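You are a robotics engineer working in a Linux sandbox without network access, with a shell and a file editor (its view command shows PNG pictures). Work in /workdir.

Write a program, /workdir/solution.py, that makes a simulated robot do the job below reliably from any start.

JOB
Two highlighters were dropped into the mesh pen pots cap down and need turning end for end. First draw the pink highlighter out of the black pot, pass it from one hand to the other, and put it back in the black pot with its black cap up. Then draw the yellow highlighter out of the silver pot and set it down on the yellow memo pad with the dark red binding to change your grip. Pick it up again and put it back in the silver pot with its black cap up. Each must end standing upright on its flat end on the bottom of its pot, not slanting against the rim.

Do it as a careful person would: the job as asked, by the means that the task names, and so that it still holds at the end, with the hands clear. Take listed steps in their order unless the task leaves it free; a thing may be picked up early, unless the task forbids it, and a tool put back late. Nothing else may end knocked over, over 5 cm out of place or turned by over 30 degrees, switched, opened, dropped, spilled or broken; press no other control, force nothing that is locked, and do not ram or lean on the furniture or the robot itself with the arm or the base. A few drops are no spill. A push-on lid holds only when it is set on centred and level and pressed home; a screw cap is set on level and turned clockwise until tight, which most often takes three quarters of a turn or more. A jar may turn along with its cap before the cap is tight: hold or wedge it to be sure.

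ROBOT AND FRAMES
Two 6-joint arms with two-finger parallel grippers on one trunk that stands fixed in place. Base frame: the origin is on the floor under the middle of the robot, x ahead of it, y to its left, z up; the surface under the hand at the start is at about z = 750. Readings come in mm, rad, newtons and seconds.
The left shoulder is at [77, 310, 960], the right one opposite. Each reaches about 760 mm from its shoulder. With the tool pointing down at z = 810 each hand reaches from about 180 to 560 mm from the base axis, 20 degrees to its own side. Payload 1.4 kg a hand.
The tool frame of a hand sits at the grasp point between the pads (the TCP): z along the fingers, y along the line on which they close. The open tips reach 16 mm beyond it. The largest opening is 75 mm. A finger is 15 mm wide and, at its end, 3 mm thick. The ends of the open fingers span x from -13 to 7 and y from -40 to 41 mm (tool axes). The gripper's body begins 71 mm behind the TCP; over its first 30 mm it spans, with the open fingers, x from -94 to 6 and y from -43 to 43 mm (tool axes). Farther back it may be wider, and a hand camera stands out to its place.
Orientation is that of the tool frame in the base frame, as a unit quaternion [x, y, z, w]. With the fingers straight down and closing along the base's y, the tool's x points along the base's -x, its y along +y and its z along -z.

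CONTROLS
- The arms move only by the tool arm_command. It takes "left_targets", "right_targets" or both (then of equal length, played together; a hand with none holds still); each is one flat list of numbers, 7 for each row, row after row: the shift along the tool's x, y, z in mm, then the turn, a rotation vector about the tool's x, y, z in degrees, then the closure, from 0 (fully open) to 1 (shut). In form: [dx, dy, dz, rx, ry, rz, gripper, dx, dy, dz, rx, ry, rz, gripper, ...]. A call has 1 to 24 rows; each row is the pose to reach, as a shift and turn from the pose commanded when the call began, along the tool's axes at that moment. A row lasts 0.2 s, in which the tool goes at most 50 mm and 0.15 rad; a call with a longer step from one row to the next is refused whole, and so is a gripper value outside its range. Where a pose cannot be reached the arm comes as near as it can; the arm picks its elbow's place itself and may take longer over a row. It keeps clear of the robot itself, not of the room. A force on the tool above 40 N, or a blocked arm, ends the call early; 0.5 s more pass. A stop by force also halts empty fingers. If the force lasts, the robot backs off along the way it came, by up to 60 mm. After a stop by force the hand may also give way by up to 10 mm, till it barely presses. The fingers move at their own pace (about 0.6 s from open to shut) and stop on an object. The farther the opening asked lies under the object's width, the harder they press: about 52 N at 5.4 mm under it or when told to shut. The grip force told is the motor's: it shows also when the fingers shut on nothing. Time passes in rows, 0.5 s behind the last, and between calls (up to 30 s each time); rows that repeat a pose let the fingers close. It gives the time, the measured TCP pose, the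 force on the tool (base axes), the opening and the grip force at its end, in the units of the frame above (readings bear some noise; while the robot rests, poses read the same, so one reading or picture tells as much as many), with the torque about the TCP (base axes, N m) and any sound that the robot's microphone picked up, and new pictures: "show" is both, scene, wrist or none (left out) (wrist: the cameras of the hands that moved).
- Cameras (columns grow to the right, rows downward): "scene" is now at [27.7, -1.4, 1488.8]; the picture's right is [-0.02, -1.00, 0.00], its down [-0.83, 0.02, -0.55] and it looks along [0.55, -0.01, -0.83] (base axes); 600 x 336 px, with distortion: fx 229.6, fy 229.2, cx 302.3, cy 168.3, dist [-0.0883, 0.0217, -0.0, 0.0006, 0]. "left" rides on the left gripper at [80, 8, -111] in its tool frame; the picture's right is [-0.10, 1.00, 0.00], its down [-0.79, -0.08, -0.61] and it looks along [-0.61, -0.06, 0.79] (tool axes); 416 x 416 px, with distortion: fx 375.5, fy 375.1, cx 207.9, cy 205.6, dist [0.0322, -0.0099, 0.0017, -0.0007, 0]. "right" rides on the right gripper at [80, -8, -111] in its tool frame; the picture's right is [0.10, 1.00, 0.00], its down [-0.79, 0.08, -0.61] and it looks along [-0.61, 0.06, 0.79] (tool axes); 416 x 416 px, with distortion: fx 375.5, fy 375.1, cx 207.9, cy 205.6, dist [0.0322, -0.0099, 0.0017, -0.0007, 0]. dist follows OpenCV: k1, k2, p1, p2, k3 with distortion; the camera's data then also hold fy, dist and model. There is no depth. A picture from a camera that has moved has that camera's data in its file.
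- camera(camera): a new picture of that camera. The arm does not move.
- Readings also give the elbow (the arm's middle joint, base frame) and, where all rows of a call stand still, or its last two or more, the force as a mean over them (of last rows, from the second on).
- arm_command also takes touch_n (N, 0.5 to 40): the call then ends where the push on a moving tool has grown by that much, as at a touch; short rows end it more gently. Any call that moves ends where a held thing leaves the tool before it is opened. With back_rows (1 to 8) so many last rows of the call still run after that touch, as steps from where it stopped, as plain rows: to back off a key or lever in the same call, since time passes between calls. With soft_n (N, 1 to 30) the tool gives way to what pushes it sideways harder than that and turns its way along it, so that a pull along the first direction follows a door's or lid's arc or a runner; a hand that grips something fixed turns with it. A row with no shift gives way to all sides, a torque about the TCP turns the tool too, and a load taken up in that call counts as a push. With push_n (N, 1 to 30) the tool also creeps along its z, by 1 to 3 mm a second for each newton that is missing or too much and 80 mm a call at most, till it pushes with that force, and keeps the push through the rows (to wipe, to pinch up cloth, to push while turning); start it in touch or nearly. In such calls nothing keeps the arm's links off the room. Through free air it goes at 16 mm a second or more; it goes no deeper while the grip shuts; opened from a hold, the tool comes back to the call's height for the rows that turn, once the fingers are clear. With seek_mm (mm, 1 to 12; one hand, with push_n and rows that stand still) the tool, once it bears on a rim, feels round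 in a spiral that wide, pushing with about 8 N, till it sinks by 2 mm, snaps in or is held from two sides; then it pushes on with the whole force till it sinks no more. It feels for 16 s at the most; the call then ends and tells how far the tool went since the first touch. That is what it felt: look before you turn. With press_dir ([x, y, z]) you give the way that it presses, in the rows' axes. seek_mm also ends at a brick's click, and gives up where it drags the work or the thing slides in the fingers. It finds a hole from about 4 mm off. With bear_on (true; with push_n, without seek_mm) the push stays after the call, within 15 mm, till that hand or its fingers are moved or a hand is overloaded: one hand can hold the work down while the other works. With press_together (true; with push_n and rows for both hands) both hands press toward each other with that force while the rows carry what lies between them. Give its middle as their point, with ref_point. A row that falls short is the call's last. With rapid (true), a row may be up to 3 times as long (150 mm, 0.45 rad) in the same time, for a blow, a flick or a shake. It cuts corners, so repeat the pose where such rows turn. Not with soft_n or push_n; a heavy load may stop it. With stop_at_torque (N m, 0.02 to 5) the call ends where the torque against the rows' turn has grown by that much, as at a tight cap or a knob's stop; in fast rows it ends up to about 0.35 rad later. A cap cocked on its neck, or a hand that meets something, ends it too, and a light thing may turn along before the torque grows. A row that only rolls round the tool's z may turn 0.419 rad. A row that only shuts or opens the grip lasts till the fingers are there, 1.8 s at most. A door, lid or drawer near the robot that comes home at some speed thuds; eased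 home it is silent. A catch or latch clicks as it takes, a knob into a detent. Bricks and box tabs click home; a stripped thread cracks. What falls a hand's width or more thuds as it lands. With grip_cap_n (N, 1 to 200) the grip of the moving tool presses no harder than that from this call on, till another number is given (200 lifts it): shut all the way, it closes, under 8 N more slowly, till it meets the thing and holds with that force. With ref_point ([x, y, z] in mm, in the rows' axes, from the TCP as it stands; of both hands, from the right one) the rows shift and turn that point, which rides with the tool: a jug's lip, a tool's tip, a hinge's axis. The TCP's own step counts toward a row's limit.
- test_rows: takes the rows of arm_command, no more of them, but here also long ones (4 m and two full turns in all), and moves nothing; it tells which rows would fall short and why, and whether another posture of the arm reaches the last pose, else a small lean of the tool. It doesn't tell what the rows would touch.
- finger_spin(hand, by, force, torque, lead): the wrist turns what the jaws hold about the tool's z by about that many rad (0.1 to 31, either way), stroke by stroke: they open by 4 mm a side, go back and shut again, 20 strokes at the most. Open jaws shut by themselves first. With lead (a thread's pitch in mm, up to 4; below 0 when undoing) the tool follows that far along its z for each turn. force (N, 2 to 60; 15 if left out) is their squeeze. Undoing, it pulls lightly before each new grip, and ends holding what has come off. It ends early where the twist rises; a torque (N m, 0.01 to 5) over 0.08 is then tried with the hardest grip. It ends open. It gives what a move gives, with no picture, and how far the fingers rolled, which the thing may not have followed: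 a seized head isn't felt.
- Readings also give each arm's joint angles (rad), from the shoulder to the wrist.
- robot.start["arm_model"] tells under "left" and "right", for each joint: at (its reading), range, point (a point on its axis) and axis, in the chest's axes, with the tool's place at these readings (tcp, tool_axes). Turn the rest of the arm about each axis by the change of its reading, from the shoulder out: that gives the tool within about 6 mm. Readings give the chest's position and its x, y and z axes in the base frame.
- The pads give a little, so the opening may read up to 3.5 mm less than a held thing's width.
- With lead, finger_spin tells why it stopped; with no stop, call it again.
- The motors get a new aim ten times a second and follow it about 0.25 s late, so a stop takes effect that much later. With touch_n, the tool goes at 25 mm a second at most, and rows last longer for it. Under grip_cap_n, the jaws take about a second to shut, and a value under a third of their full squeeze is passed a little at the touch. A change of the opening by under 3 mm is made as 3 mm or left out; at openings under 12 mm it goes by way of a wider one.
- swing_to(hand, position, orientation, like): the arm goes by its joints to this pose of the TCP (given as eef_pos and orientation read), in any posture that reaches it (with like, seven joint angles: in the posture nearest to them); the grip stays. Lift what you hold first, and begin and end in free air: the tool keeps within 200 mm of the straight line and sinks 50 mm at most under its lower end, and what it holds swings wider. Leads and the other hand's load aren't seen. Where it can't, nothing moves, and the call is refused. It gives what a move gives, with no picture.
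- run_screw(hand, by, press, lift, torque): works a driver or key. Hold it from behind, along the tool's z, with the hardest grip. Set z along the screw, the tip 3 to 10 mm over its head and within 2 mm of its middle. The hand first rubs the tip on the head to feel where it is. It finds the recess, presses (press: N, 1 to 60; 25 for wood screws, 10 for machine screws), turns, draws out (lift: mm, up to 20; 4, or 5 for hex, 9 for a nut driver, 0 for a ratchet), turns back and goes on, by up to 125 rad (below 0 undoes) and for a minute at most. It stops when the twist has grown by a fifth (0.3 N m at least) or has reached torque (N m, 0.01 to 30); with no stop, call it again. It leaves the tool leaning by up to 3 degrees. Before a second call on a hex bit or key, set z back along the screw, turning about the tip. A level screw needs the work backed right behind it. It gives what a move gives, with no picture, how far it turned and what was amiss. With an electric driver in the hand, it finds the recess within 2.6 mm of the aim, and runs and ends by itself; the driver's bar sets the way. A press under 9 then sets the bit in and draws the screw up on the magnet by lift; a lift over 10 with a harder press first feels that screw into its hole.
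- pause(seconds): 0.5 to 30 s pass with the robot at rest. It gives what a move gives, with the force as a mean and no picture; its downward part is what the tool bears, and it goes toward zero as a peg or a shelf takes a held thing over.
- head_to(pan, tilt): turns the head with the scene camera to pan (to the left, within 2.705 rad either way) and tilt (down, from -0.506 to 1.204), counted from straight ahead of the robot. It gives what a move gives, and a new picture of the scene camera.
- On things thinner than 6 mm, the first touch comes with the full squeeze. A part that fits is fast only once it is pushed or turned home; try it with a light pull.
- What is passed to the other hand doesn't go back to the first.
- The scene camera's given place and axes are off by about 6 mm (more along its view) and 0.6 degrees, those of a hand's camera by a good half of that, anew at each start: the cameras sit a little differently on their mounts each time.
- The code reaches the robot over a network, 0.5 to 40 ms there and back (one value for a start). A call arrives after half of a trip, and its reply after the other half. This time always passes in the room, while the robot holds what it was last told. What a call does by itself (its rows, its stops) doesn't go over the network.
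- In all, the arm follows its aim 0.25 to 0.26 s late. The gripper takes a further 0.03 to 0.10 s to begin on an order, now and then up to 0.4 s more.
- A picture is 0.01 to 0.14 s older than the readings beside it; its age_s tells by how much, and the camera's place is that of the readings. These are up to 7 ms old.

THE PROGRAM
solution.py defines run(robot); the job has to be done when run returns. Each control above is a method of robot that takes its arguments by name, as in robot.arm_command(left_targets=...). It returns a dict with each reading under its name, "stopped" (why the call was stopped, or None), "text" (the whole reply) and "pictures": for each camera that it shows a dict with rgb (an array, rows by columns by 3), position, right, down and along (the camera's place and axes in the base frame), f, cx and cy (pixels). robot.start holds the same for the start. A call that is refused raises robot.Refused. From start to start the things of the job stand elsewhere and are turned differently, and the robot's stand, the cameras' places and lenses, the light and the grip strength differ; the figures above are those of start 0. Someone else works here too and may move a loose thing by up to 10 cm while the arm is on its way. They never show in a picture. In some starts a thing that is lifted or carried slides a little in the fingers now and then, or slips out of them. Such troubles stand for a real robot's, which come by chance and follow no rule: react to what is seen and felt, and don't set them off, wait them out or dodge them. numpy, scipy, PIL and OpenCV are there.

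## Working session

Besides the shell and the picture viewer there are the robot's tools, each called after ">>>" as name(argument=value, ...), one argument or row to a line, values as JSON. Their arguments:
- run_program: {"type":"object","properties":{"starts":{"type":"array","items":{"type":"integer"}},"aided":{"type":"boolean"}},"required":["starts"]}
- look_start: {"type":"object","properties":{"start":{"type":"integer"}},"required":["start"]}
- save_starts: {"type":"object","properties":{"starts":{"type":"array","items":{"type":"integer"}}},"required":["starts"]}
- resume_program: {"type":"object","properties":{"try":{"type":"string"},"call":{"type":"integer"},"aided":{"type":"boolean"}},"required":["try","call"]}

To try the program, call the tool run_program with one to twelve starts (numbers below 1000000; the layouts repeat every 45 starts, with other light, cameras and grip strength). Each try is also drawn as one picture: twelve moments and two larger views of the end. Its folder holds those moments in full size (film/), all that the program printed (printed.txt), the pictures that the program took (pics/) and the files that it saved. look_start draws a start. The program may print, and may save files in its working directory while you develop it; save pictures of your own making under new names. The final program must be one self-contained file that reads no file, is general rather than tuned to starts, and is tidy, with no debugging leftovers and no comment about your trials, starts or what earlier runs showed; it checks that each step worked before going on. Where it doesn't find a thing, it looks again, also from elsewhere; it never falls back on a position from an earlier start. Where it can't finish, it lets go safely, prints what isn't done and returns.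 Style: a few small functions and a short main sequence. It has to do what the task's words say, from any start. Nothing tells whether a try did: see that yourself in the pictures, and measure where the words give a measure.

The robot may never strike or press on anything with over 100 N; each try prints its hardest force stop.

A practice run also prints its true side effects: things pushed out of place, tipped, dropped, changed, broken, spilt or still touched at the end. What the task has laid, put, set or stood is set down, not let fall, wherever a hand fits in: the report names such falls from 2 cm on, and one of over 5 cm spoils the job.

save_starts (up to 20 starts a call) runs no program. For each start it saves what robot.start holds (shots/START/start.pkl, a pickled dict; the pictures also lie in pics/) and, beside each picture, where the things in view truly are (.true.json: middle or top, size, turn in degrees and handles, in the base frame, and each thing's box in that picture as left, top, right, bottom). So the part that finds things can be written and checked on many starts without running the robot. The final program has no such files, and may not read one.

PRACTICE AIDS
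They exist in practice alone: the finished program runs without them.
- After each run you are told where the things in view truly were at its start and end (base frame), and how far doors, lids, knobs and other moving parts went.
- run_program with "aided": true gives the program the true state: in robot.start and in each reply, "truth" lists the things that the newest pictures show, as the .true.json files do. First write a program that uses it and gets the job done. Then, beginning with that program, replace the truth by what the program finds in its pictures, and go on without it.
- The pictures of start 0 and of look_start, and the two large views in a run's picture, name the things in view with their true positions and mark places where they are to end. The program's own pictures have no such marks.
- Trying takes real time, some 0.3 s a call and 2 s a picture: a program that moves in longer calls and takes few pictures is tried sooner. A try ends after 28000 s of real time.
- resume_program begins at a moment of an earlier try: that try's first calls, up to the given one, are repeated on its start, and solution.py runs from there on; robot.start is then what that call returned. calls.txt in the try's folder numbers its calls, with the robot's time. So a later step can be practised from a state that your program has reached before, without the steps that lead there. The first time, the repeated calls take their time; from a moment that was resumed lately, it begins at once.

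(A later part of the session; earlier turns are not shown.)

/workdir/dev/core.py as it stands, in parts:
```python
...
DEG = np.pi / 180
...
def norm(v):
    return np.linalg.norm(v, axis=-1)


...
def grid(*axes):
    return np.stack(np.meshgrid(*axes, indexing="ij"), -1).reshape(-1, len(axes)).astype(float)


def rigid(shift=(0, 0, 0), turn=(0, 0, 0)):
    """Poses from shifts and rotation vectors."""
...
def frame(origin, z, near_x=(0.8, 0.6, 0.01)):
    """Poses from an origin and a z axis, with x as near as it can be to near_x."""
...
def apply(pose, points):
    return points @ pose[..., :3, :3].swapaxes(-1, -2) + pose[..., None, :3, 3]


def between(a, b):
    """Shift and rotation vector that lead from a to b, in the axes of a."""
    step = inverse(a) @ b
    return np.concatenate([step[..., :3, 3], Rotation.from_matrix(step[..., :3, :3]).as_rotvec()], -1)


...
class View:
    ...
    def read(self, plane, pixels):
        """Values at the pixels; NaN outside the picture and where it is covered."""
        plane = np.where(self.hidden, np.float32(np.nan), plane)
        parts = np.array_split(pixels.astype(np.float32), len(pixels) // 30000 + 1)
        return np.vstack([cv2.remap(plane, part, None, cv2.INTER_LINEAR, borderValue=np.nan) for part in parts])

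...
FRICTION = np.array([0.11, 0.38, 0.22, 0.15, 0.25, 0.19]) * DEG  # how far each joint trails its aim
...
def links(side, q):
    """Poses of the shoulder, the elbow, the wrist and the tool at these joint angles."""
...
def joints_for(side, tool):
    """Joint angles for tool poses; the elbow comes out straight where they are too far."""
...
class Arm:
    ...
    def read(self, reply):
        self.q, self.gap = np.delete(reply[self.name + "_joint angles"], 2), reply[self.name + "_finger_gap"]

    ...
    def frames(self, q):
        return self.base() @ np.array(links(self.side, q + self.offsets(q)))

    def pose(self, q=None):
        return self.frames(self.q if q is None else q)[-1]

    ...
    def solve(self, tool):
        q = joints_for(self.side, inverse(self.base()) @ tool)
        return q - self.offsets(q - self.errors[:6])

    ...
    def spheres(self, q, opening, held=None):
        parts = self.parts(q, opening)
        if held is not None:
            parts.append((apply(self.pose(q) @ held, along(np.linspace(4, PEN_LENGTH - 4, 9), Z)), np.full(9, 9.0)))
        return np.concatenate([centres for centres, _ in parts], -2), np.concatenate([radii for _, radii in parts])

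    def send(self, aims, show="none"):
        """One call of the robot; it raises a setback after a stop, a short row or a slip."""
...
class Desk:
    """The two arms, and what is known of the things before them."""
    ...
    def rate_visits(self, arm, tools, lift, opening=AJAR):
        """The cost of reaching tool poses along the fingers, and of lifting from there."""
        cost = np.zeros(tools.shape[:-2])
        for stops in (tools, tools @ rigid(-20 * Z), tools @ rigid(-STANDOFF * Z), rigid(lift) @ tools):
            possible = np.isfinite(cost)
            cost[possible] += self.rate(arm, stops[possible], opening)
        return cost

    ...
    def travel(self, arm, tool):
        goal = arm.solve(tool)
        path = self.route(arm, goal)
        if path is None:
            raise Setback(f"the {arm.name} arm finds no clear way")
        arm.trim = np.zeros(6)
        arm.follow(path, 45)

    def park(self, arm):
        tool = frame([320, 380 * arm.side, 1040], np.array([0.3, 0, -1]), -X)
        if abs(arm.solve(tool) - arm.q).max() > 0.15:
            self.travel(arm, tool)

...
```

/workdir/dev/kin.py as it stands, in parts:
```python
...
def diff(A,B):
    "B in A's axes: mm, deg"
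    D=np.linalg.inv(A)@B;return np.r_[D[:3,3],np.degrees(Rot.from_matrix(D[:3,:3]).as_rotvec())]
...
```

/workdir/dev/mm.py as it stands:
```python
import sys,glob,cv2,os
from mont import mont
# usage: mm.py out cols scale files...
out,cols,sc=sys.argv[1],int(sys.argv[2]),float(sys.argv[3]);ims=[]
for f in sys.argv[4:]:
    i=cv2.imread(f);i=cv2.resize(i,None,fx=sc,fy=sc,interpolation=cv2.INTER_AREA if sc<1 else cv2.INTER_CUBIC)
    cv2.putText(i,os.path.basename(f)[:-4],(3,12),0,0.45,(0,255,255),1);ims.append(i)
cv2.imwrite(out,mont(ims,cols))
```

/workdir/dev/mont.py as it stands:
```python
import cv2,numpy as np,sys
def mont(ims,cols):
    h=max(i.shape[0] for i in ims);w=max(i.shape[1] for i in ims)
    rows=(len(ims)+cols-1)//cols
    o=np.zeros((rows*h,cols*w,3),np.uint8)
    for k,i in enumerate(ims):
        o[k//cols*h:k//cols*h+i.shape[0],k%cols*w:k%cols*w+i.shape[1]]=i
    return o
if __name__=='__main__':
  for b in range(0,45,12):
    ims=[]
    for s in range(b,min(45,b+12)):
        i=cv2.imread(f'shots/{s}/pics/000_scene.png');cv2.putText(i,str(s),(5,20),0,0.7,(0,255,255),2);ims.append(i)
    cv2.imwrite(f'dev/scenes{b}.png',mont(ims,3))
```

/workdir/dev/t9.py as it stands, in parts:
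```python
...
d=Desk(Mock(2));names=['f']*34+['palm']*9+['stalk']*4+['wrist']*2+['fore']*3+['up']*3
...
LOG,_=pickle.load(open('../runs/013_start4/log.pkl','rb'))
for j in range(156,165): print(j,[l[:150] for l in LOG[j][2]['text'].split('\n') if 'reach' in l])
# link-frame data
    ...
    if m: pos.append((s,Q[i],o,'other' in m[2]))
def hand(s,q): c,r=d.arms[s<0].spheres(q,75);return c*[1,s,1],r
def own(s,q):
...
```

```bash
cd /workdir/dev; cat > t10.py <<'E'
import pickle,sys
from core import *
np.set_printoptions(precision=1,suppress=True,linewidth=200)
run,h,side,lo=sys.argv[1],sys.argv[2],1 if sys.argv[2]=='left' else -1,int(sys.argv[3])
LOG,_=pickle.load(open(f'../runs/013_start{run}/log.pkl','rb'));st=pickle.load(open(f'../shots/{run}/start.pkl','rb'))
T=links(side,np.delete(st[h+'_joint angles'],2))[-1]
for j,(n,k,r) in enumerate(LOG):
    if h+'_targets' not in k: continue
    row=np.reshape(k[h+'_targets'],(-1,7));T=T@rigid(row[-1,:3],row[-1,3:6]*DEG);q=np.delete(r[h+'_joint angles'],2)
    if j>lo and len(row)>3 or 160<j<166: print(j,len(row),(joints_for(side,T)-q)/DEG,T[:3,3]-links(side,q)[-1][:3,3],r[h+'_force'])
    if 'out of reach' in r['text']: T=links(side,q)[-1];print('short')
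    if j>166: break
E
python3 t10.py 4 left 85
cat > t11.py <<'E'
exec(open('t9.py').read().split('def hand')[0].replace('print(','(').replace('for j in range(156','for j in range(166'))
A=[(s,q,o) for s,q,o,isarm in pos if isarm]+[(-1,np.array([0.84,0.09,2.35,0.17,2.54,0.86]),np.array([0.69,0,2.02,0.38,1.38,-0.92]))]
def pre(S):
    out=[]
    for s,q,o in S:
        a=d.arms[s<0];(c,r),(co,ro)=a.spheres(q,75),a.other.spheres(o,75);g=(cdist(c,co)-r[:,None]-ro).min()
        out.append((g,s,a.frames(q),co,ro,a.other.frames(o),c,r))
    return out
PA=[x for x in pre(A) if x[0]>-5];NA=[x for x in pre(neg) if x[0]<90];print(len(PA),len(NA),np.sort([x[0] for x in PA]).round())
G=grid(*[np.arange(-60,121,20)]*3)
for link,C in((1,G+[180,0,30]),(2,G),(3,G+[-30,-30,-160])):
  for mir in (0,1):
    def cl(x):
        g,s,F,co,ro,Fo,c,r=x;m=np.array([1,s if mir else 1,1]);mo=np.array([1,-s if mir else 1,1])
        return np.minimum((cdist(apply(F[link],C*m),co)-ro).min(1),(cdist(apply(Fo[link],C*mo),c)-r).min(1))-35
    p=np.minimum(np.array([cl(x) for x in PA]),np.array([x[0] for x in PA])[:,None]);n=np.array([cl(x) for x in NA])
    cost=(p.clip(0)**2).sum(0)/100+(n<-25).sum(0);k=cost.argmin();print(link,mir,C[k],cost[k].round(),np.sort(p[:,k])[-8:].round(),(n[:,k]<-25).sum())
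E
python3 t11.py
```

```text
87 12 [ 0.1  0.2 -0.4  0.1  0.1  0.1] [ 1.3 -0.7  0.7] [-3.0, 2.2, -0.9]
88 11 [ 0.1  0.4 -0.7  0.6  0.4  0.3] [ 1.2 -0.   0.8] [-2.3, 2.2, -0.6]
90 16 [-0.3 -0.3 -0.9  0.5 -0.4 -0.4] [0.3 0.5 5.4] [0.2, -1.1, -1.4]
109 8 [ 9.3 -8.4 10.4 -3.2  0.8  1.7] [-26.9 -10.2 -35.1] [2.2, 2.0, 3.3]
short
110 7 [-0.5  1.  -2.1  1.3 -0.7 -0.4] [2.5 1.6 5.2] [-3.3, -1.9, -2.9]
112 9 [-0.6 -0.8  3.2 -0.3 -3.6  1.3] [ -9.9 -10.8  -0.1] [2.9, 2.4, 0.1]
short
130 9 [ 0.2  1.1 -0.4  0.3  0.7 -0.1] [ 0.7  1.3 -2.6] [-2.6, 2.3, -0.7]
132 5 [-0.2  0.9 -0.5  0.2 -0.2  0.3] [ 0.6 -0.2 -2.4] [-2.9, 1.1, -0.8]
134 13 [-0.5 -0.2 -0.1  0.1 -0.1 -0.3] [0.6 1.8 1. ] [3.4, -0.9, -0.5]
136 7 [-0.2  0.6  0.2 -0.2 -0.1 -0.1] [-2.2  0.1 -2.4] [-0.6, 0.7, 2.4]
142 4 [-0.3  0.7 -0.3  0.6 -0.1 -0.7] [-1.9  0.5 -1.4] [-1.4, 1.1, 1.6]
151 7 [-0.  -0.2 -0.4  0.5  0.2 -0.3] [0.5 0.6 1.6] [-0.6, 1.1, -2.5]
153 12 [ 0.5  0.6 -0.1 -0.7 -0.2 -0.4] [ 0.1 -4.2 -2.3] [-7.2, 1.8, -0.3]
154 12 [ 0.5  0.5 -0.1  0.4 -0.1 -0.4] [-3.7 -2.6 -3.9] [-0.7, 0.8, -0.7]
161 3 [-0.3 -0.7  0.7 -0.6 -0.8  0.1] [-1.2  1.2  3.5] [2.2, -2.7, 0.8]
162 3 [-0.2 -0.7  0.6 -0.8 -0.7  0.2] [-1.4  0.2  4.1] [2.4, -3.2, 0.6]
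163 7 [-0.   1.1  0.1 -0.5 -0.4 -0.1] [-1.4  0.1 -8.2] [0.9, -1.7, 1.2]
164 3 [ 0.6  1.1 -0.4 -1.1  0.6  0.4] [ 0.2 -4.9 -4.1] [-2.5, 3.2, 0.1]
165 7 [ 0.6 -0.9  0.2  0.2  0.5  0.1] [-3.8 -1.3  4.7] [0.7, 0.1, -1.7]
19 621 [-4. -3.  0.  1.  2.  2.  3.  6.  6.  9. 12. 15. 18. 23. 29. 30. 34. 43. 50.]
1 0 [300.  60. 110.] 30.0 [ 3.  4.  6.  9. 14. 18. 27. 29.] 7
1 1 [300. -60. 150.] 25.0 [ 1.  3.  6.  6.  7.  9. 16. 18.] 17
2 0 [ 80. -20.  80.] 3.0 [-4. -3.  1.  2.  2.  2.  6.  7.] 2
2 1 [ 80. -20.  80.] 2.0 [-17. -15.  -9.  -4.  -3.   2.   2.   2.] 2
3 0 [ -90.   50. -180.] 14.0 [-3.  0.  1.  2.  2.  3.  5.  9.] 13
3 1 [ -90.  -50. -180.] 21.0 [ 0.  1.  2.  2.  3.  3.  8. 29.] 11
```

```bash
cd /workdir/runs; t(){ sed -n "/^\[$2 /,/^\[$3 /p" 013_start$1/trace.txt | cut -c1-175 | sed 's/  */ /g'; }; grep -n -E "pad share|PRINT|get a view" 013_start0/trace.txt | sed -n '9,30p' | cut -c1-140| sed 's/  */ /g'; echo == 3; sed -n '/TURN_OVER yellow/,$p' 013_start3/trace.txt | grep -v -E "no way|RECOVER|PUT left yellow silver|glide" | cut -c1-175 | sed 's/  */ /g'
```

```text
85:[117 205s] fit 49 pad share 0.82 moved [-3.4 1.2 0.1 -0. -0.3 6.6] [433.2 -18.1 750.1]
86:[117 205s] PRINT yellow highlighter: the pad has been moved
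91:[121 213s] fit 50 pad share 0.76 moved [-11.5 -52.7 18.7 -8.4 -0.4 -14.7] [427.8 -33.8 768.7]
92:[121 213s] PRINT yellow highlighter: the pad has been moved
97:[125 222s] fit 51 pad share 0.72 moved [ 0.1 -5.1 -7.2 0.6 -1.5 -2.1] [435.1 -4.9 742.8]
98:[125 222s] PRINT yellow highlighter: the pad has been moved
103:[129 230s] fit 52 pad share 0.72 moved [ 20. -14.4 7.3 0.3 -0.6 -22.4] [453.4 -18.8 757.3]
104:[129 230s] PRINT yellow highlighter: the pad has been moved
109:[133 238s] fit 53 pad share 0.87 moved [ 22.1 -14.3 2.8 0.2 1.1 -20.7] [454.1 -0.6 752.8]
165:[213 359s] PRINT Both highlighters stand cap up in their pots.
== 3
[183 302s] TURN_OVER yellow
[183 302s] LOCATE yellow
[185 307s] fit 61 silver pot share 0.58 moved [-2.1 -0.5 0.6 0.2 0.1 -0.1] [557.9 -5.5 750.6]
[187 310s] fit 62 silver pot share 0.55 moved [-0.1 -0.5 2.5 -0.2 -0.1 -0.1] [559.9 -5.5 752.5]
[187 310s] fit 63 yellow share 0.66 moved [ 1.9 2. 3.4 -5.7 4.5 -0.5] mid[577.8 -5.2 805.3] ax[-35.2 -6. -93.4] tilt 159.1
[187 310s] fit 65 yellow share 0.60 moved [ 8.3 1.7 1.8 0.8 -4. -3. ] mid[573.5 -5. 811.1] ax[-28.5 -6.1 -95.7] tilt 163.1
[187 310s] PICK yellow
[187 310s] plan grip the yellow pen 6.7 [0, 38, 1]
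[187 310s] CLOSE_ON left alpha 90.0 skew 0.0 end [-9. 0. 11.] flat mid[573.5 -5. 817.1] ax[-28.5 -6.1 -95.7] tilt 163.1
[189 316s] fit 67 yellow share 0.07 moved [ 0. -0.7 0.2 0. 0. 0. ] mid[573.5 -5.8 816.9] ax[-28.5 -6.1 -95.7] tilt 163.0
[191 318s] fit 68 yellow share 0.06 moved [-0. -0. 0. 0.1 0. 0. ] mid[573.5 -3.1 817. ] ax[-28.5 -6.2 -95.7] tilt 163.0
[194 322s] fit 69 yellow share 0.04 moved [ 0.2 -1.3 0.2 0. 0. 0. ] mid[572.6 -4.2 819.7] ax[-28.5 -6.1 -95.7] tilt 163.1
[198 326s] grip left 0.0 gap 0.0
[198 326s] PRINT yellow highlighter: the left hand missed the pen
[199 327s] grip left 26 gap 26.0
[200 329s] LOCATE yellow
[203 336s] fit 70 silver pot share 0.57 moved [-0.6 -0.5 0.8 -0.2 0.1 0.1] [559.4 -5.5 750.8]
[205 340s] fit 71 silver pot share 0.56 moved [ 0.1 -0.6 0.8 -0.2 -0.2 -0.2] [560.1 -5.6 750.8]
[205 340s] fit 72 yellow share 0.66 moved [ 4.4 0.7 2.4 1.8 -1.4 6.6] mid[565.8 -5.6 808. ] ax[-54.8 -5.1 -83.5] tilt 146.6
[205 340s] fit 74 yellow share 0.66 moved [2.4 0.9 2.1 0. 0.3 8.2] mid[562.3 -5. 810.7] ax[-55.3 -5.1 -83.2] tilt 146.3
[205 340s] PICK yellow
[205 340s] plan grip the yellow pen 6.9 [0, 38, 0]
[206 346s] CLOSE_ON left alpha 90.0 skew 0.0 end [-9. 0. 11.] flat mid[562.3 -5. 810.8] ax[-55.3 -5.1 -83.2] tilt 146.3
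[208 350s] fit 76 yellow share 0.25 moved [-0.3 -1.7 0.9 0. 0. 0. ] mid[562.2 -5.7 809.9] ax[-55.3 -5.2 -83.2] tilt 146.3
[210 352s] fit 77 yellow share 0.24 moved [-2.2 -0.4 4. 0.1 0. 0. ] mid[562.2 -3.4 809.2] ax[-55.3 -5.3 -83.2] tilt 146.3
[214 357s] fit 78 yellow share 0.03 moved [ 0.1 -0.8 -0. -0. -0. 0. ] mid[562. 0.3 813.6] ax[-55.3 -5.1 -83.2] tilt 146.3
[219 363s] grip left 0.0 gap 13.5
[220 365s] PUT left yellow pad
[220 365s] plan set the yellow pen down 4.5 [0, 230]
[221 370s] plan get a view 14.1 [2728]
[223 374s] fit 79 pad share 1.00 moved [-1.8 2. -0.8 0.3 0.3 -0. ] [410.1 22.3 749.2]
[225 376s] fit 80 yellow share 0.40 moved [-4.6 -3.4 -5. 0. 0.8 0.2] mid[410.8 28.7 830.1] ax[42.4 90.5 -2.9] tilt 91.6
[225 376s] held left alpha 88.4 skew 0.1 end [-6.2 0.3 14.6] flat
[230 382s] fit 82 yellow share 0.20 moved [ -0.1 -0.1 -12.4 -0.5 -18.5 -0.1] mid[407.1 15.2 784.6] ax[41.1 85.3 32.2] tilt 71.2
[230 382s] held left alpha 107.4 skew 0.6 end [-10.9 0.1 24.4] flat
[238 390s] fit 84 yellow share 0.25 moved [-0.4 -0.3 3.6 -0.5 -4.2 -0.1] mid[409.5 18.9 772.8] ax[43.5 89.9 5.6] tilt 86.8
[238 390s] held left alpha 110.6 skew 1.2 end [-14.2 -0.6 28.7] flat
[246 399s] fit 86 yellow share 0.26 moved [ 0.8 -1.3 -2.5 -1.9 0.8 0.2] mid[406.6 21.2 802. ] ax[35.4 63.4 68.8] tilt 46.6
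[246 399s] held left alpha 154.0 skew 3.2 end [ 1.3 0.8 35.5] flat
[247 400s] PRINT Stopped, as the yellow highlighter could not be made to stand. Not done: yellow highlighter.
[247 400s] plan let go 774.3 [3943]
[252 419s] grip left 40.0 gap 40.3
[257 430s] cpu 29.788199774
```

```bash
cd /workdir/dev; R=../runs/013_start3/ov; S=../runs/013_start0/ov; python3 mm.py z.png 5 0.4 $R/0{65,66,69,74,75,76,78,80,81,82,83,84,85,86,87}.jpg $S/0{49,50,51,52,53}.jpg
```

```text
(no output)
```

View /workdir/dev/z.png

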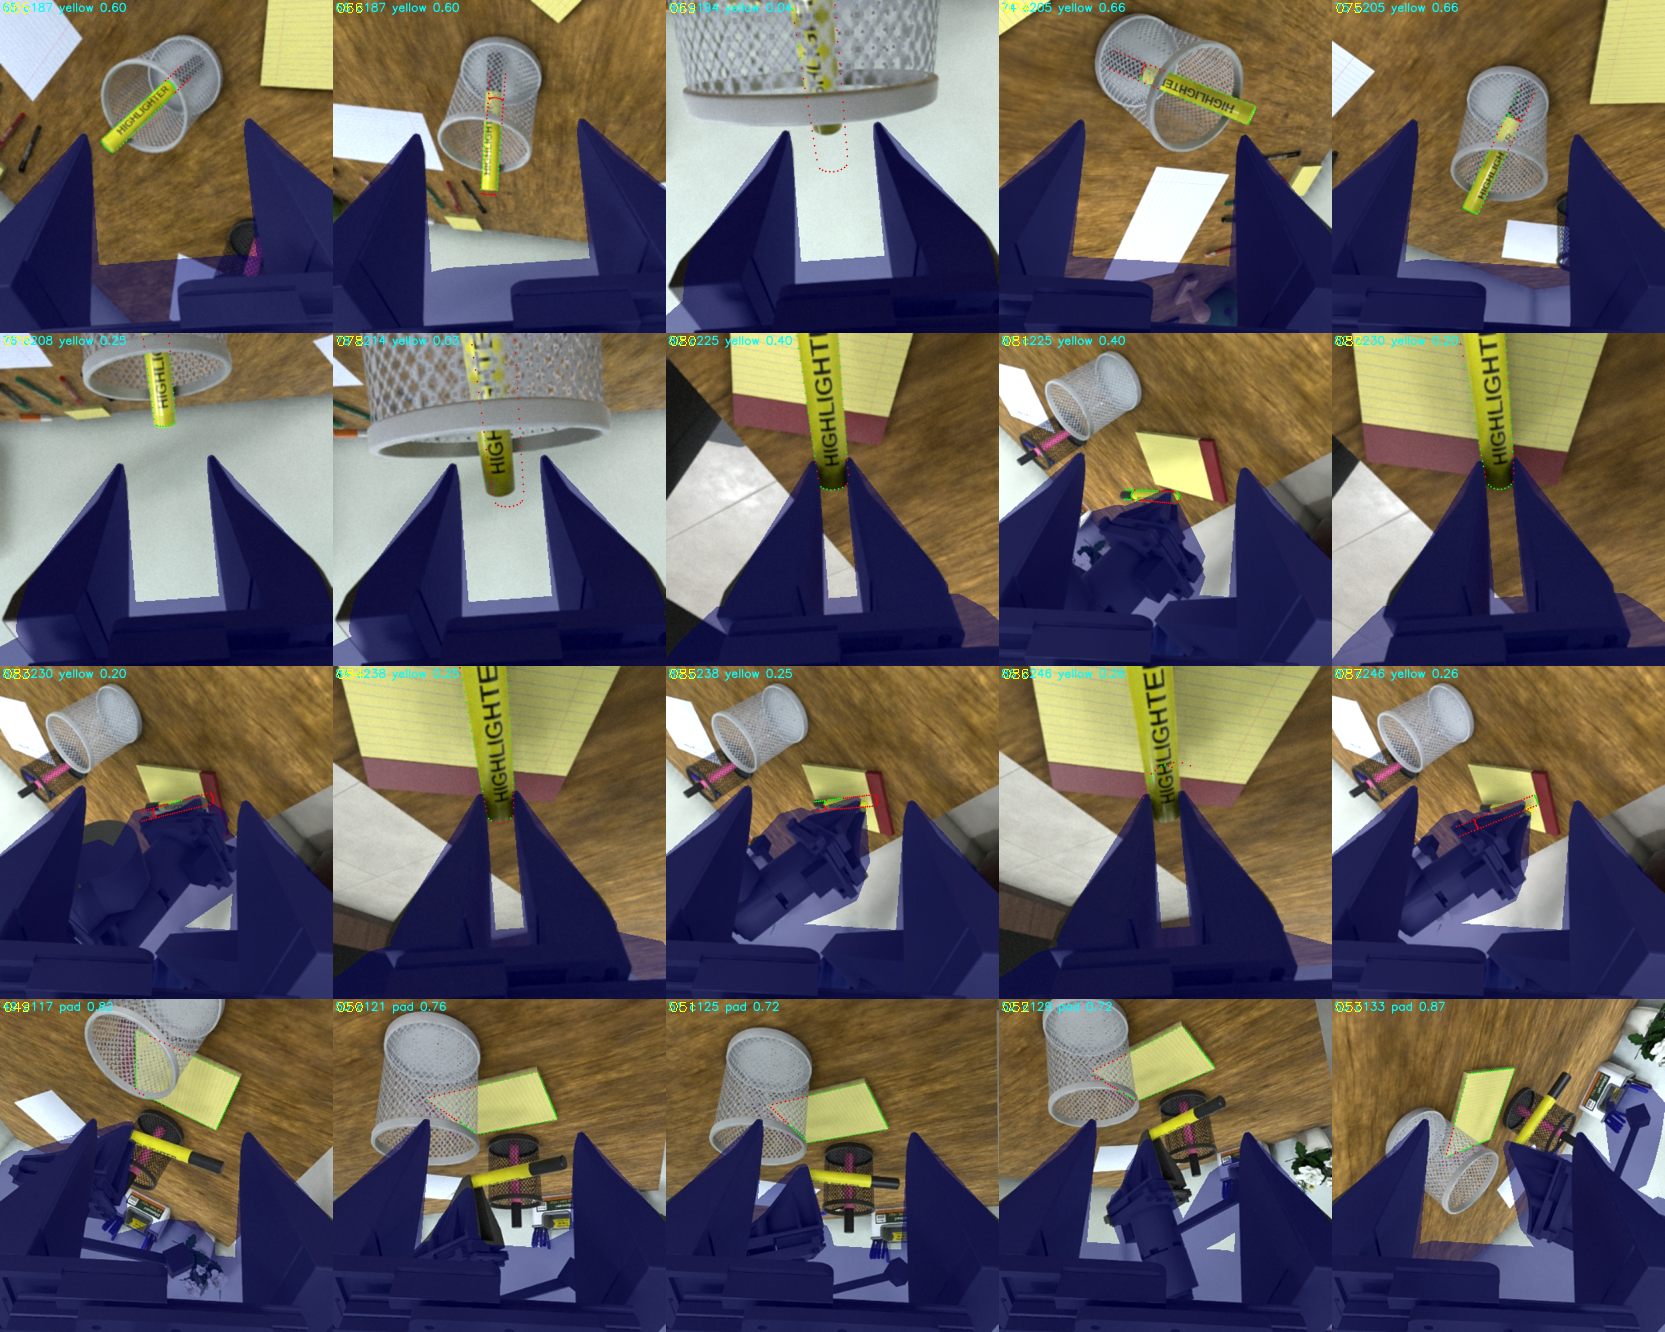

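```bash
cd /workdir/runs; for s in 8 9 3; do echo == $s; sed -n '/TURN_OVER pink/,/TURN_OVER yellow/p' 013_start$s/trace.txt | grep -E "pot share|CLOSE_ON|PRINT|grip [lr]|CARRY|plan (grip|set)|held|pink share" | awk '/HAND_OVER/{next}1' | cut -c1-175 | sed 's/  */ /g; s/moved \[[^]]*\]//' | head -${N:-13}; sed -n '/TURN_OVER pink/,/TURN_OVER yellow/p' 013_start$s/trace.txt | grep -E "pot share"| tail -n +3 | sed 's/  */ /g; s/moved \[[^]]*\]//'; done
```

```text
== 8
[32 63s] fit 14 black pot share 0.70  [613. 256. 749.6]
[34 67s] fit 15 black pot share 0.64  [612.6 256.1 750.8]
[34 67s] fit 16 pink share 0.80  mid[615.3 248.1 810.6] ax[-16.2 48.2 -86.1] tilt 149.4
[34 67s] fit 18 pink share 0.79  mid[614.7 249.8 812.2] ax[-16.1 48.2 -86.1] tilt 149.5
[34 67s] plan grip the pink pen 5.1 [1, 32, 26]
[35 70s] CLOSE_ON right alpha 75.0 skew 0.0 end [-8.7 0. 1.4] flat mid[614.7 249.8 812.4] ax[-16.1 48.2 -86.1] tilt 149.5
[37 75s] fit 20 pink share 0.38  mid[613.8 253.5 809.6] ax[-16.1 48.2 -86.1] tilt 149.5
[40 79s] fit 21 pink share 0.32  mid[615.1 250.8 810.5] ax[-16.1 48.2 -86.1] tilt 149.4
[47 87s] fit 22 pink share 0.25  mid[615.4 252.3 809.5] ax[-16.1 48.3 -86.1] tilt 149.4
[54 95s] grip right 0.0 gap 13.7
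[56 102s] CLOSE_ON left alpha 40.0 skew 0.0 end [-7.4 0. -6. ] cap mid[386.4 -84.7 931. ] ax[-6. 69.7 71.5] tilt 44.4
[59 106s] fit 23 pink share 0.39  mid[388.3 -84.5 925.5] ax[-4.8 68.5 72.7] tilt 43.4
[59 106s] held right alpha 76.6 skew 0.4 end [-10.3 1.4 0.7] flat
[80 137s] fit 29 black pot share 0.83  [600.8 252.8 747.6]
[99 163s] fit 34 black pot share 0.73  [600.8 250.1 749.5]
[101 167s] fit 35 black pot share 0.65  [601.1 249.4 750.5]
[199 318s] fit 78 black pot share 0.69  [601.2 249.5 750. ]
[201 322s] fit 79 black pot share 0.75  [600.3 248.6 749.8]
== 9
[35 69s] fit 15 black pot share 0.65  [602.4 244.8 748.5]
[37 71s] fit 16 black pot share 0.60  [601.9 247.4 749.5]
[37 71s] fit 17 pink share 0.68  mid[606.2 239.2 809. ] ax[-24.3 44.3 -86.3] tilt 149.6
[37 71s] fit 19 pink share 0.64  mid[604.2 241.8 812.3] ax[-23.1 43.2 -87.2] tilt 150.7
[37 71s] plan grip the pink pen 4.7 [1, 32, 26]
[38 74s] CLOSE_ON right alpha 75.0 skew 0.0 end [-8.7 0. 1.4] flat mid[604.2 241.8 812.9] ax[-23.1 43.2 -87.2] tilt 150.7
[40 80s] fit 21 pink share 0.30  mid[605.2 240.6 812.2] ax[-23.3 43.4 -87. ] tilt 150.5
[43 84s] fit 22 pink share 0.26  mid[604.7 241.7 812.1] ax[-23.4 43.5 -86.9] tilt 150.4
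[49 90s] fit 23 pink share 0.20  mid[604.6 241.7 812.3] ax[-23.4 43.5 -86.9] tilt 150.4
[56 98s] grip right 0.0 gap 13.4
[58 104s] CLOSE_ON left alpha 40.0 skew 0.0 end [-7.4 0. -6. ] cap mid[397.3 -56.1 954.4] ax[-7.1 74.8 66. ] tilt 48.7
[61 109s] fit 24 pink share 0.36  mid[397.9 -58.9 946.6] ax[-7. 75.2 65.5] tilt 49.1
[61 109s] held right alpha 75.2 skew -0.2 end [-14.7 0.7 1.3] flat
[80 138s] fit 30 black pot share 0.87  [590.7 243.5 750.5]
[98 162s] fit 35 black pot share 0.61  [593.9 238.1 749.4]
[100 166s] fit 36 black pot share 0.66  [594. 238.9 750.3]
[206 341s] fit 81 black pot share 0.69  [594. 238.5 749.1]
[209 348s] fit 82 black pot share 0.71  [593.2 239.5 748.9]
== 3
[32 67s] fit 14 black pot share 0.63  [624.6 221.6 748.9]
[34 70s] fit 15 black pot share 0.73  [624.1 220.2 749.2]
[34 70s] fit 16 pink share 0.76  mid[625.4 227. 810.2] ax[ -7. -47.5 -87.7] tilt 151.3
[34 70s] fit 18 pink share 0.76  mid[623.7 225. 813.1] ax[ -3.2 -42.8 -90.3] tilt 154.6
[34 70s] CARRY_POT left pink
[36 74s] fit 20 black pot share 0.77  [622.5 223.2 751.2]
[38 79s] fit 21 black pot share 0.51  [622.5 219.3 749.1]
[47 90s] grip left 0.0 gap 4.3
[56 102s] grip left 26 gap 26.3
[59 106s] fit 22 black pot share 0.56  [586.3 184.7 751.1]
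[63 113s] fit 23 black pot share 0.64  [587. 185.3 749.2]
[65 116s] fit 24 black pot share 0.70  [586.1 186.6 750. ]
[65 116s] fit 25 pink share 0.74  mid[588.6 191.1 808.9] ax[ -6.3 -52.7 -84.8] tilt 148.0
[36 74s] fit 20 black pot share 0.77  [622.5 223.2 751.2]
[38 79s] fit 21 black pot share 0.51  [622.5 219.3 749.1]
[59 106s] fit 22 black pot share 0.56  [586.3 184.7 751.1]
[63 113s] fit 23 black pot share 0.64  [587. 185.3 749.2]
[65 116s] fit 24 black pot share 0.70  [586.1 186.6 750. ]
[67 121s] fit 29 black pot share 0.67  [585.2 186.3 750.9]
[69 125s] fit 30 black pot share 0.52  [587.5 186. 750.6]
[95 158s] fit 31 black pot share 0.61  [540. 156.3 749. ]
[99 166s] fit 32 black pot share 0.58  [540.8 156.1 749.8]
[101 169s] fit 33 black pot share 0.67  [540.1 157. 748.8]
[122 205s] fit 41 black pot share 0.75  [541.5 155.9 749.2]
[124 210s] fit 42 black pot share 0.56  [541.5 155.3 749.3]
[141 234s] fit 43 black pot share 0.56  [624.5 220.5 750.7]
[167 277s] fit 50 black pot share 0.82  [622.7 221.5 747.8]
[181 297s] fit 55 black pot share 0.71  [626.3 221.7 751.4]
[183 302s] fit 56 black pot share 0.60  [625.8 222.5 750.4]
```

```bash
cd /workdir/dev; cat > t10.py <<'E'
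import pickle,sys
from core import *
np.set_printoptions(precision=1,suppress=True,linewidth=200)
run,h,side,lo,hi=sys.argv[1],sys.argv[2],1 if sys.argv[2]=='left' else -1,int(sys.argv[3]),int(sys.argv[4])
LOG,_=pickle.load(open(f'../runs/{run}/log.pkl','rb'));st=pickle.load(open(f'../shots/{int(run.split("start")[1])%45}/start.pkl','rb'))
T=links(side,np.delete(st[h+'_joint angles'],2))[-1]
for j,(n,k,r) in enumerate(LOG[:hi]):
    if h+'_targets' not in k: continue
    row=np.reshape(k[h+'_targets'],(-1,7));T=T@rigid(row[-1,:3],row[-1,3:6]*DEG);q=np.delete(r[h+'_joint angles'],2)
    if j>=lo: print(j,len(row),'aim-q',(joints_for(side,T)-q)/DEG,'q',(q/DEG)[1:3],'tcp',r[h+'_eef_pos'],r[h+'_force'],r[h+'_finger_gap'])
    if 'out of reach' in r['text']: T=links(side,q)[-1];print('short')
E
python3 t10.py 013_start8 right 39 56; R=../runs/013_start8/ov; S=../runs/013_start9/ov; python3 mm.py z.png 4 0.45 $R/0{21,22,23}.jpg $S/023.jpg
```

```text
39 1 aim-q [-0.2  1.  -0.8  0.5 -0.2  0.2] q [71.  57.1] tcp [586.6, 215.3, 881.6] [-2.6, -3.2, 0.9] 40.0
40 5 aim-q [-0.3  0.2  0.2 -0.1 -0.4 -0.1] q [84.2 31.1] tcp [613.2, 230.7, 874.9] [-11.1, -9.6, 2.4] 40.0
41 3 aim-q [-0.3 -1.1  1.5 -0.7 -0.4 -0.1] q [84.4 30.7] tcp [613.8, 230.3, 874.5] [3.8, 4.4, -1.4] 40.0
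42 3 aim-q [-0.1 -1.2  0.5 -0.5 -0.4 -0.2] q [84.1 32.4] tcp [613.5, 227.6, 867.2] [1.8, 2.5, -2.6] 40.0
43 3 aim-q [-0.1 -1.4 -0.1 -0.1 -0.2 -0.1] q [84.  32.3] tcp [612.7, 229.6, 870.7] [3.2, 2.8, -2.6] 40.0
44 3 aim-q [-0.1 -0.6 -0.1  0.1 -0.2  0.2] q [83.1 32.1] tcp [614.8, 229.0, 881.6] [-3.3, -3.9, 0.0] 40.0
45 3 aim-q [ 0.   0.2  0.6 -0.6 -0.   0.1] q [83.3 31.3] tcp [614.6, 230.2, 884.6] [0.1, 1.9, 0.9] 40.0
46 1 aim-q [ 0.   0.2  0.6 -0.6 -0.   0.1] q [83.3 31.3] tcp [614.6, 230.1, 884.4] [-0.5, 0.0, 0.6] 40.0
47 3 aim-q [ 0.  -0.1  1.3 -0.5  0.2 -0.1] q [84.6 28.6] tcp [615.7, 232.4, 886.3] [6.8, 7.2, -1.8] 40.0
48 3 aim-q [ 0.  -0.7 -0.6  0.4  0.3 -0.3] q [85.3 31.7] tcp [611.9, 228.6, 857.6] [6.8, 6.6, -2.5] 40.0
49 3 aim-q [ 0.  -0.7  0.4 -0.4  0.3 -0.3] q [84.2 29.3] tcp [615.3, 231.8, 886.0] [-3.2, -3.0, 0.8] 40.0
50 3 aim-q [-0.  -0.4 -0.9  0.2  0.3 -0.2] q [84.9 31.4] tcp [612.4, 229.6, 864.3] [4.2, 3.4, -1.3] 40.0
51 3 aim-q [ 0.  -0.3 -2.   0.5  0.1  0.1] q [84.1 31.2] tcp [614.6, 229.0, 874.5] [7.5, 7.3, -4.7] 40.0
52 3 aim-q [ 0.   0.6 -2.7  0.8 -0.   0. ] q [84.1 31.3] tcp [612.9, 230.9, 874.3] [-3.0, -3.0, 0.2] 40.0
53 2 aim-q [ 0.   0.6 -2.7  1.5 -0.   0. ] q [84.1 31.2] tcp [613.4, 231.4, 877.3] [-0.6, -1.3, -0.1] 13.7
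54 8 aim-q [-0.2 -2.1  0.9 -0.3 -0.2 -0.3] q [70.5 33.6] tcp [621.3, 209.8, 988.3] [-1.4, 0.0, -2.9] 13.7
55 19 aim-q [-0.6 -1.   0.1  0.9 -1.  -0.5] q [ 27.8 123. ] tcp [390.1, -124.5, 901.3] [4.0, 0.1, -2.2] 13.7
```

View /workdir/dev/z.png

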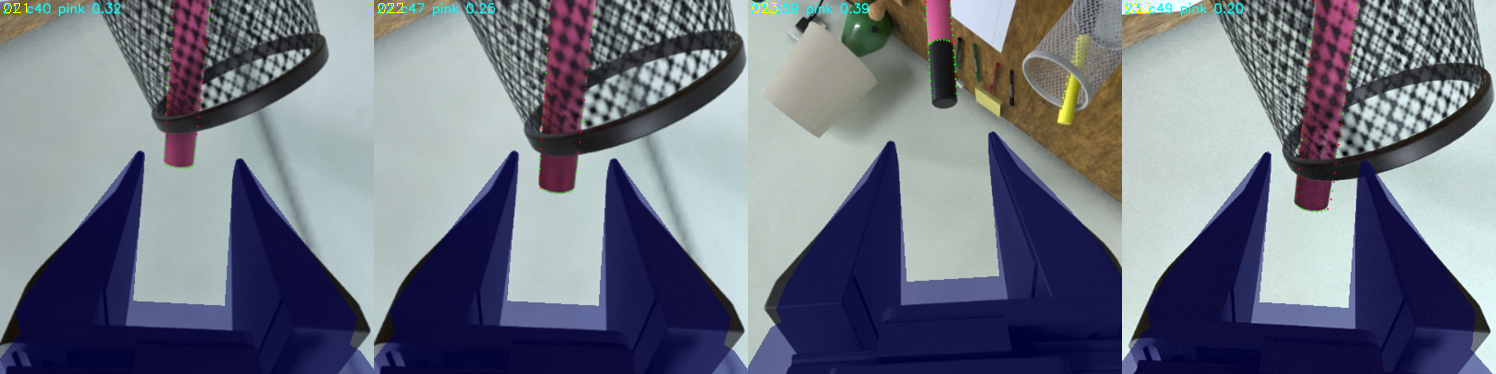

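```bash
cd /workdir; cat > solution.py <<'E'
import sys
sys.path.insert(0, '/workdir/dev')
import core
from core import *
np.set_printoptions(precision=1,suppress=True,linewidth=200)
def run(robot):
    desk=Desk(robot);arm=desk.arms[1];desk.park(arm.other);F0=core.FRICTION.copy()
    def follow(path,pace,least,lg=8):
        aims=[arm.aim]
        for q,step in zip(path,np.diff(np.vstack([arm.q,path]),axis=0)):
            arm.lead=np.clip(arm.lead+lg*step,-core.FRICTION,core.FRICTION);aims.append(q+arm.lead+arm.trim)
        tools=links(arm.side,np.array(aims))[-1];steps=between(tools[:-1],tools[1:])
        effort=np.max([norm(steps[:,:3])/pace,norm(steps[:,3:])/.14,abs(np.diff(aims,axis=0)).max(1)/.15],0);effort=np.r_[0,np.cumsum(effort+1e-6)]
        if least: u=.5-.5*np.cos(np.linspace(0,np.pi,min(int(effort[-1]*1.6)+least,22)+1))[1:]
        else: u=np.linspace(0,1,max(int(effort[-1])+2,3))[1:]
        marks=np.r_[u,1]*effort[-1];arm.send(np.stack([np.interp(marks,effort,j) for j in np.transpose(aims)],1))
    def glide(tool,pace,tol,fs,lg,tg,n):
        start=arm.pose();steps=np.linspace(0,between(start,tool),30)[1:]
        path=arm.solve(start@rigid(steps[:,:3],steps[:,3:]));follow(path,pace,n);ms=[]
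        for i in range(6):
            miss=between(arm.pose(),tool);ms.append(max(norm(miss[:3]),norm(miss[3:])/(0.6*DEG)))
            if ms[-1]<tol or i==5: break
            arm.trim=arm.trim+tg*(path[-1]-arm.q);follow(path[-1:],40,n,lg)
        return ms
    sets={'A':(1,2.5,.55,0),'H':(1,2.5,.55,5),'I':(1,2.5,.55,9),'J':(1,1,.45,6),'K':(1.5,2.5,.3,7)}
    out={k:[] for k in sets};rng=np.random.default_rng(int(abs(robot.start['left_eef_pos'][0])*10))
    for trial in range(4):
        while True:
            tool=frame(rng.uniform([500,50,930],[640,280,960]),rng.normal(size=3)*.3-.3*Z+X+Y,rng.normal(size=3))
            if .54<arm.solve(tool)[2]<.9 and np.isfinite(desk.rate_visits(arm,tool[None],-60*X)[0]):break
        d=rng.normal(size=(2,3))*[1.5,1.5,.7]
        for k,p in sets.items():
            core.FRICTION=F0*p[0]
            try:
                desk.travel(arm,tool@rigid(-120*Z));desk.travel(arm,tool@rigid(-75*Z))
                glide(tool@rigid(-30*Z),12,3,*p)
                out[k]+= [glide(tool@rigid(d[0]),12,1.2,*p),glide(tool@rigid(d[0]+d[1]),12,1.2,*p)]
            except Setback as e: print(e)
    for k,v in out.items():
        m=np.array([x+[x[-1]]*(6-len(x)) for x in v]);print(k,'iters',np.mean([len(x)-1 for x in v]).round(1),'mean',m.mean(0).round(1),'max',m.max(0).round(1))
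E
```

```text
(no output)
```

>>> run_program(
  starts=[8,3],
  aided=true,
)

```text
start 8: the program ran to its end; ended at 432 s after 211 calls; force stops 0; side effects: none; picture: runs/015_start8/film.png
truly, at the start (base frame, mm): highlighter middle [610.0, 258.0, 816.0], turned -163.0 degrees; pen pot top [607.0, 267.0, 754.0], turned -162.0 degrees; highlighter middle [554.0, 3.0, 815.0], turned -19.0 degrees; memo pad middle [457.0, 166.0, 754.0], turned -89.0 degrees; pen pot spare top [550.0, -4.0, 754.0], turned 151.0 degrees; artificial flower bunch middle [357.0, 561.0, 852.0], turned 4.0 degrees; pen pot middle [550.0, -4.0, 799.0], turned 151.0 degrees; highlighter cap middle [542.0, -19.0, 773.0], turned -19.0 degrees; marker cap middle [492.0, 565.0, 862.0], turned 83.0 degrees; pen pot middle [607.0, 267.0, 799.0], turned -162.0 degrees; marker cap middle [506.0, 565.0, 862.0], turned 90.0 degrees; highlighter cap middle [602.0, 282.0, 773.0], turned -163.0 degrees; flower pot middle [373.0, 578.0, 781.0], turned 4.0 degrees; marker cap middle [503.0, 607.0, 861.0], turned 180.0 degrees; red-capped marker middle [504.0, 588.0, 814.0], turned 180.0 degrees
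truly, at the end (base frame, mm): highlighter middle [610.0, 258.0, 816.0], turned -163.0 degrees; highlighter middle [554.0, 3.0, 815.0], turned -19.0 degrees; memo pad middle [457.0, 166.0, 754.0], turned -89.0 degrees; pen pot spare top [550.0, -4.0, 754.0], turned 151.0 degrees; pen pot middle [607.0, 267.0, 799.0], turned -162.0 degrees; highlighter cap middle [602.0, 282.0, 773.0], turned -163.0 degrees; artificial flower bunch middle [357.0, 561.0, 852.0], turned 4.0 degrees; ballpoint cap middle [591.0, 509.0, 865.0], turned 90.0 degrees; ballpoint cap middle [611.0, 509.0, 865.0], turned 22.0 degrees; ballpoint cap middle [591.0, 545.0, 862.0], turned 89.0 degrees; pen pot middle [550.0, -4.0, 799.0], turned 151.0 degrees; ballpoint pen middle [591.0, 527.0, 816.0], turned 90.0 degrees; ballpoint cap middle [614.0, 545.0, 862.0], turned 8.0 degrees; marker cap middle [492.0, 565.0, 862.0], turned 83.0 degrees; ballpoint pen middle [607.0, 527.0, 816.0], turned 22.0 degrees; blue-capped marker middle [506.0, 546.0, 814.0], turned 90.0 degrees
A iters 2.2 mean [2.7 2.1 1.4 2.1 3.2 1.3] max [ 8.2  6.2  2.5  6.7 10.2  2.4]
H iters 2.6 mean [3.1 2.2 2.2 1.8 1.9 2.1] max [5.3 5.5 7.1 4.3 7.2 8.5]
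I iters 2.2 mean [3.3 2.3 2.3 1.4 1.1 1.2] max [4.7 7.4 6.7 4.8 2.  2.4]
J iters 3.2 mean [2.3 3.5 2.5 2.7 1.8 1.5] max [4.  8.1 6.2 7.1 5.2 3.4]
K iters 2.2 mean [1.5 2.1 3.5 1.8 2.1 1.3] max [3.  5.9 7.4 5.2 8.4 3.3]

start 3: the program ran to its end; ended at 470 s after 222 calls; force stops 0; side effects: none; picture: runs/015_start3/film.png
truly, at the start (base frame, mm): highlighter middle [611.0, 228.0, 816.0], turned -12.0 degrees; highlighter middle [552.0, -6.0, 815.0], turned -74.0 degrees; memo pad middle [397.0, 25.0, 754.0], turned 139.0 degrees; pen pot spare top [544.0, -7.0, 754.0], turned 95.0 degrees; highlighter cap middle [527.0, -9.0, 773.0], turned -74.0 degrees; pen pot middle [544.0, -7.0, 799.0], turned 95.0 degrees; pen pot middle [609.0, 219.0, 799.0], turned -12.0 degrees; highlighter cap middle [606.0, 204.0, 773.0], turned -12.0 degrees; artificial flower bunch middle [357.0, 561.0, 852.0], turned 4.0 degrees
truly, at the end (base frame, mm): highlighter middle [611.0, 228.0, 816.0], turned -12.0 degrees; highlighter middle [552.0, -6.0, 815.0], turned -74.0 degrees; memo pad middle [397.0, 25.0, 754.0], turned 139.0 degrees; pen pot middle [609.0, 219.0, 799.0], turned -12.0 degrees; highlighter cap middle [606.0, 204.0, 773.0], turned -12.0 degrees; artificial flower bunch middle [357.0, 561.0, 852.0], turned 4.0 degrees; pen pot middle [544.0, -7.0, 799.0], turned 95.0 degrees; ballpoint cap middle [591.0, 509.0, 865.0], turned 90.0 degrees; ballpoint cap middle [611.0, 509.0, 865.0], turned 22.0 degrees; marker cap middle [492.0, 565.0, 862.0], turned 83.0 degrees; scribbled sheet middle [788.0, 321.0, 750.0], its own corners [[755.0, 197.0, 750.0], [915.0, 332.0, 750.0], [820.0, 445.0, 751.0], [660.0, 310.0, 750.0]],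 100% lying open; marker cap middle [506.0, 565.0, 862.0], turned 90.0 degrees; flower pot middle [373.0, 578.0, 781.0], turned 4.0 degrees; marker cap middle [503.0, 607.0, 861.0], turned 180.0 degrees; blue-capped fineliner pen middle [707.0, 478.0, 755.0], turned 114.0 degrees; red-capped marker middle [504.0, 588.0, 814.0], turned 180.0 degrees
A iters 2.1 mean [2.8 2.  1.7 1.6 1.1 0.9] max [4.8 5.4 5.8 5.8 1.8 1.2]
H iters 2.6 mean [2.5 2.4 2.2 1.8 1.5 1.2] max [5.4 8.  5.3 5.3 2.8 3.1]
I iters 2.1 mean [2.4 2.  1.8 1.8 1.5 1.4] max [3.6 5.4 4.7 5.  4.9 4. ]
J iters 3.9 mean [3.1 3.3 2.8 2.4 2.2 1.1] max [4.4 5.7 5.  4.7 6.6 3.2]
K iters 2.2 mean [3.6 2.4 1.6 1.2 1.  1.1] max [9.7 6.8 5.1 2.3 1.3 2. ]
```

```bash
cd /workdir/runs; sed -n '/TURN_OVER yellow/,$p' 013_start9/trace.txt | grep -v -E "glide|LOCATE|RECOVER|PICK" | cut -c1-175 | sed 's/  */ /g; s/moved \[[^]]*\]//' | sed -n '5,52p'; sed -n '/TURN_OVER yellow/,/PRINT/p' 013_start8/trace.txt | cut -c1-175 | sed 's/  */ /g; s/moved \[[^]]*\]//' | tail -8
```

```text
[105 177s] fit 45 yellow share 0.67  mid[559.5 -65.2 811.5] ax[-51.6 -11.8 -84.8] tilt 148.0
[105 177s] plan grip the yellow pen 7.8 [0, 42, 0]
[106 182s] CLOSE_ON left alpha 105.0 skew 0.0 end [-8.7 0. 13.6] flat mid[559.5 -65.2 811.7] ax[-51.6 -11.8 -84.8] tilt 148.0
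[108 186s] fit 47 yellow share 0.18  mid[560.1 -67.6 810.2] ax[-51.6 -11.8 -84.8] tilt 148.0
[110 188s] fit 48 yellow share 0.14  mid[559.8 -64.8 810. ] ax[-51.6 -11.7 -84.8] tilt 148.0
[115 194s] fit 49 yellow share 0.02  mid[559.9 -67.2 811.5] ax[-51.6 -11.8 -84.8] tilt 148.0
[120 200s] grip left 0.0 gap 13.4
[121 202s] PUT left yellow pad
[121 202s] plan set the yellow pen down 4.4 [0, 230]
[124 209s] fit 50 pad share 1.00  [463.2 80.7 751. ]
[126 211s] fit 51 yellow share 0.59  mid[463.6 79.8 837. ] ax[-78.5 -62. -1.7] tilt 91.0
[126 211s] held left alpha 104.1 skew 0.2 end [-7.9 -0.3 12.4] flat
[131 216s] fit 53 yellow share 0.55  mid[463.5 80.5 772.7] ax[-78.1 -62.4 -0.4] tilt 90.2
[131 216s] held left alpha 103.9 skew -0.0 end [-8.1 -0. 12.7] flat
[134 220s] grip left 21 gap 21.1
[135 221s] grip left 40.0 gap 40.3
[141 231s] fit 55 yellow share 0.88  mid[465.5 79.3 761.8] ax[-78.6 -61.8 -1.4] tilt 90.8
[141 231s] fit 57 yellow share 0.89  mid[464.4 79.2 765.4] ax[-79. -61.3 1.9] tilt 88.9
[141 231s] plan grip the yellow pen 3.1 [0, 35, 18]
[141 231s] CLOSE_ON left alpha 75.0 skew 0.0 end [-11.6 0. 7.6] cap mid[464.4 79.2 765.5] ax[-79. -61.3 0. ] tilt 90.0
[144 240s] fit 59 yellow share 0.33  mid[464.4 79.8 765.4] ax[-79. -61.3 -0. ] tilt 90.0
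[147 244s] fit 60 yellow share 0.32  mid[465.4 82.2 764.9] ax[-79. -61.3 0. ] tilt 90.0
[151 248s] fit 61 yellow share 0.36  mid[465.5 81.9 764.5] ax[-79.1 -61.1 0.1] tilt 90.0
[153 250s] grip left 0.0 gap 13.8
[154 253s] STOPPED t: 253.0
left_eef_pos: [424.7, 56.9, 880.2]
left_orientation: [0.938, 0.329, 0.1, -0.047]
left_force: [-0.6, -0.5, -0.1]
left_moment: [0.0, -0.04, 0.02]
left_finger_gap: 0.0
left_grasp_force: 45.0
left_joint angles: [0.77, 0.649, 0.0, 1.414, 1.072, 1.791, -1.7]
left_elbow: [189.1, 175.0, 1169.9]
rig
[154 253s] PRINT yellow highlighter: left arm: the pen slipped out
[160 265s] fit 62 yellow share 0.90  mid[448.4 70.8 761.8] ax[-78.6 -61.8 -1.3] tilt 90.8
[160 265s] fit 64 yellow share 0.94  mid[447.4 71.5 765.4] ax[-79.5 -60.6 2.3] tilt 88.7
[160 265s] plan grip the yellow pen 3.0 [0, 35, 18]
[160 265s] CLOSE_ON left alpha 75.0 skew 0.0 end [-11.6 0. 7.6] cap mid[447.4 71.5 765.5] ax[-79.5 -60.6 0. ] tilt 90.0
[163 273s] fit 66 yellow share 0.36  mid[448.9 72. 765.2] ax[-79.5 -60.6 0. ] tilt 90.0
[165 276s] fit 67 yellow share 0.35  mid[450.3 74. 764.5] ax[-79.5 -60.6 0. ] tilt 90.0
[170 281s] fit 68 yellow share 0.32  mid[449.5 72.8 764.4] ax[-79.5 -60.7 0. ] tilt 90.0
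[174 286s] grip left 0.0 gap 13.8
[175 288s] PUT left yellow silver pot
[175 288s] plan set the yellow pen down 0.2 [0, 34]
[178 296s] fit 69 silver pot share 0.60  [553.1 -67.1 749.7]
[178 296s] PRINT yellow highlighter: the silver pot has been moved
[178 296s] PUT left yellow silver pot
[104 174s] fit 40 silver pot share 0.59  [547.6 -17. 750.7]
[106 178s] fit 41 silver pot share 0.57  [549.9 -15.8 751.5]
[106 178s] fit 42 yellow share 0.38  mid[565.5 -1.4 817.1] ax[ 21. -31. -92.7] tilt 158.0
[106 178s] fit 44 yellow share 0.38  mid[566.5 -1.6 815.8] ax[ 22.7 -30.5 -92.5] tilt 157.7
[106 178s] PICK yellow
[106 178s] plan grip the yellow pen 8.6 [0, 30, 18]
[106 178s] CLOSE_ON left alpha 60.0 skew 0.0 end [-7.7 0. 6. ] flat mid[566.5 -1.6 815.7] ax[ 22.7 -30.5 -92.5] tilt 157.7
[108 184s] PRINT yellow highlighter: the yellow pen is not where it was
```

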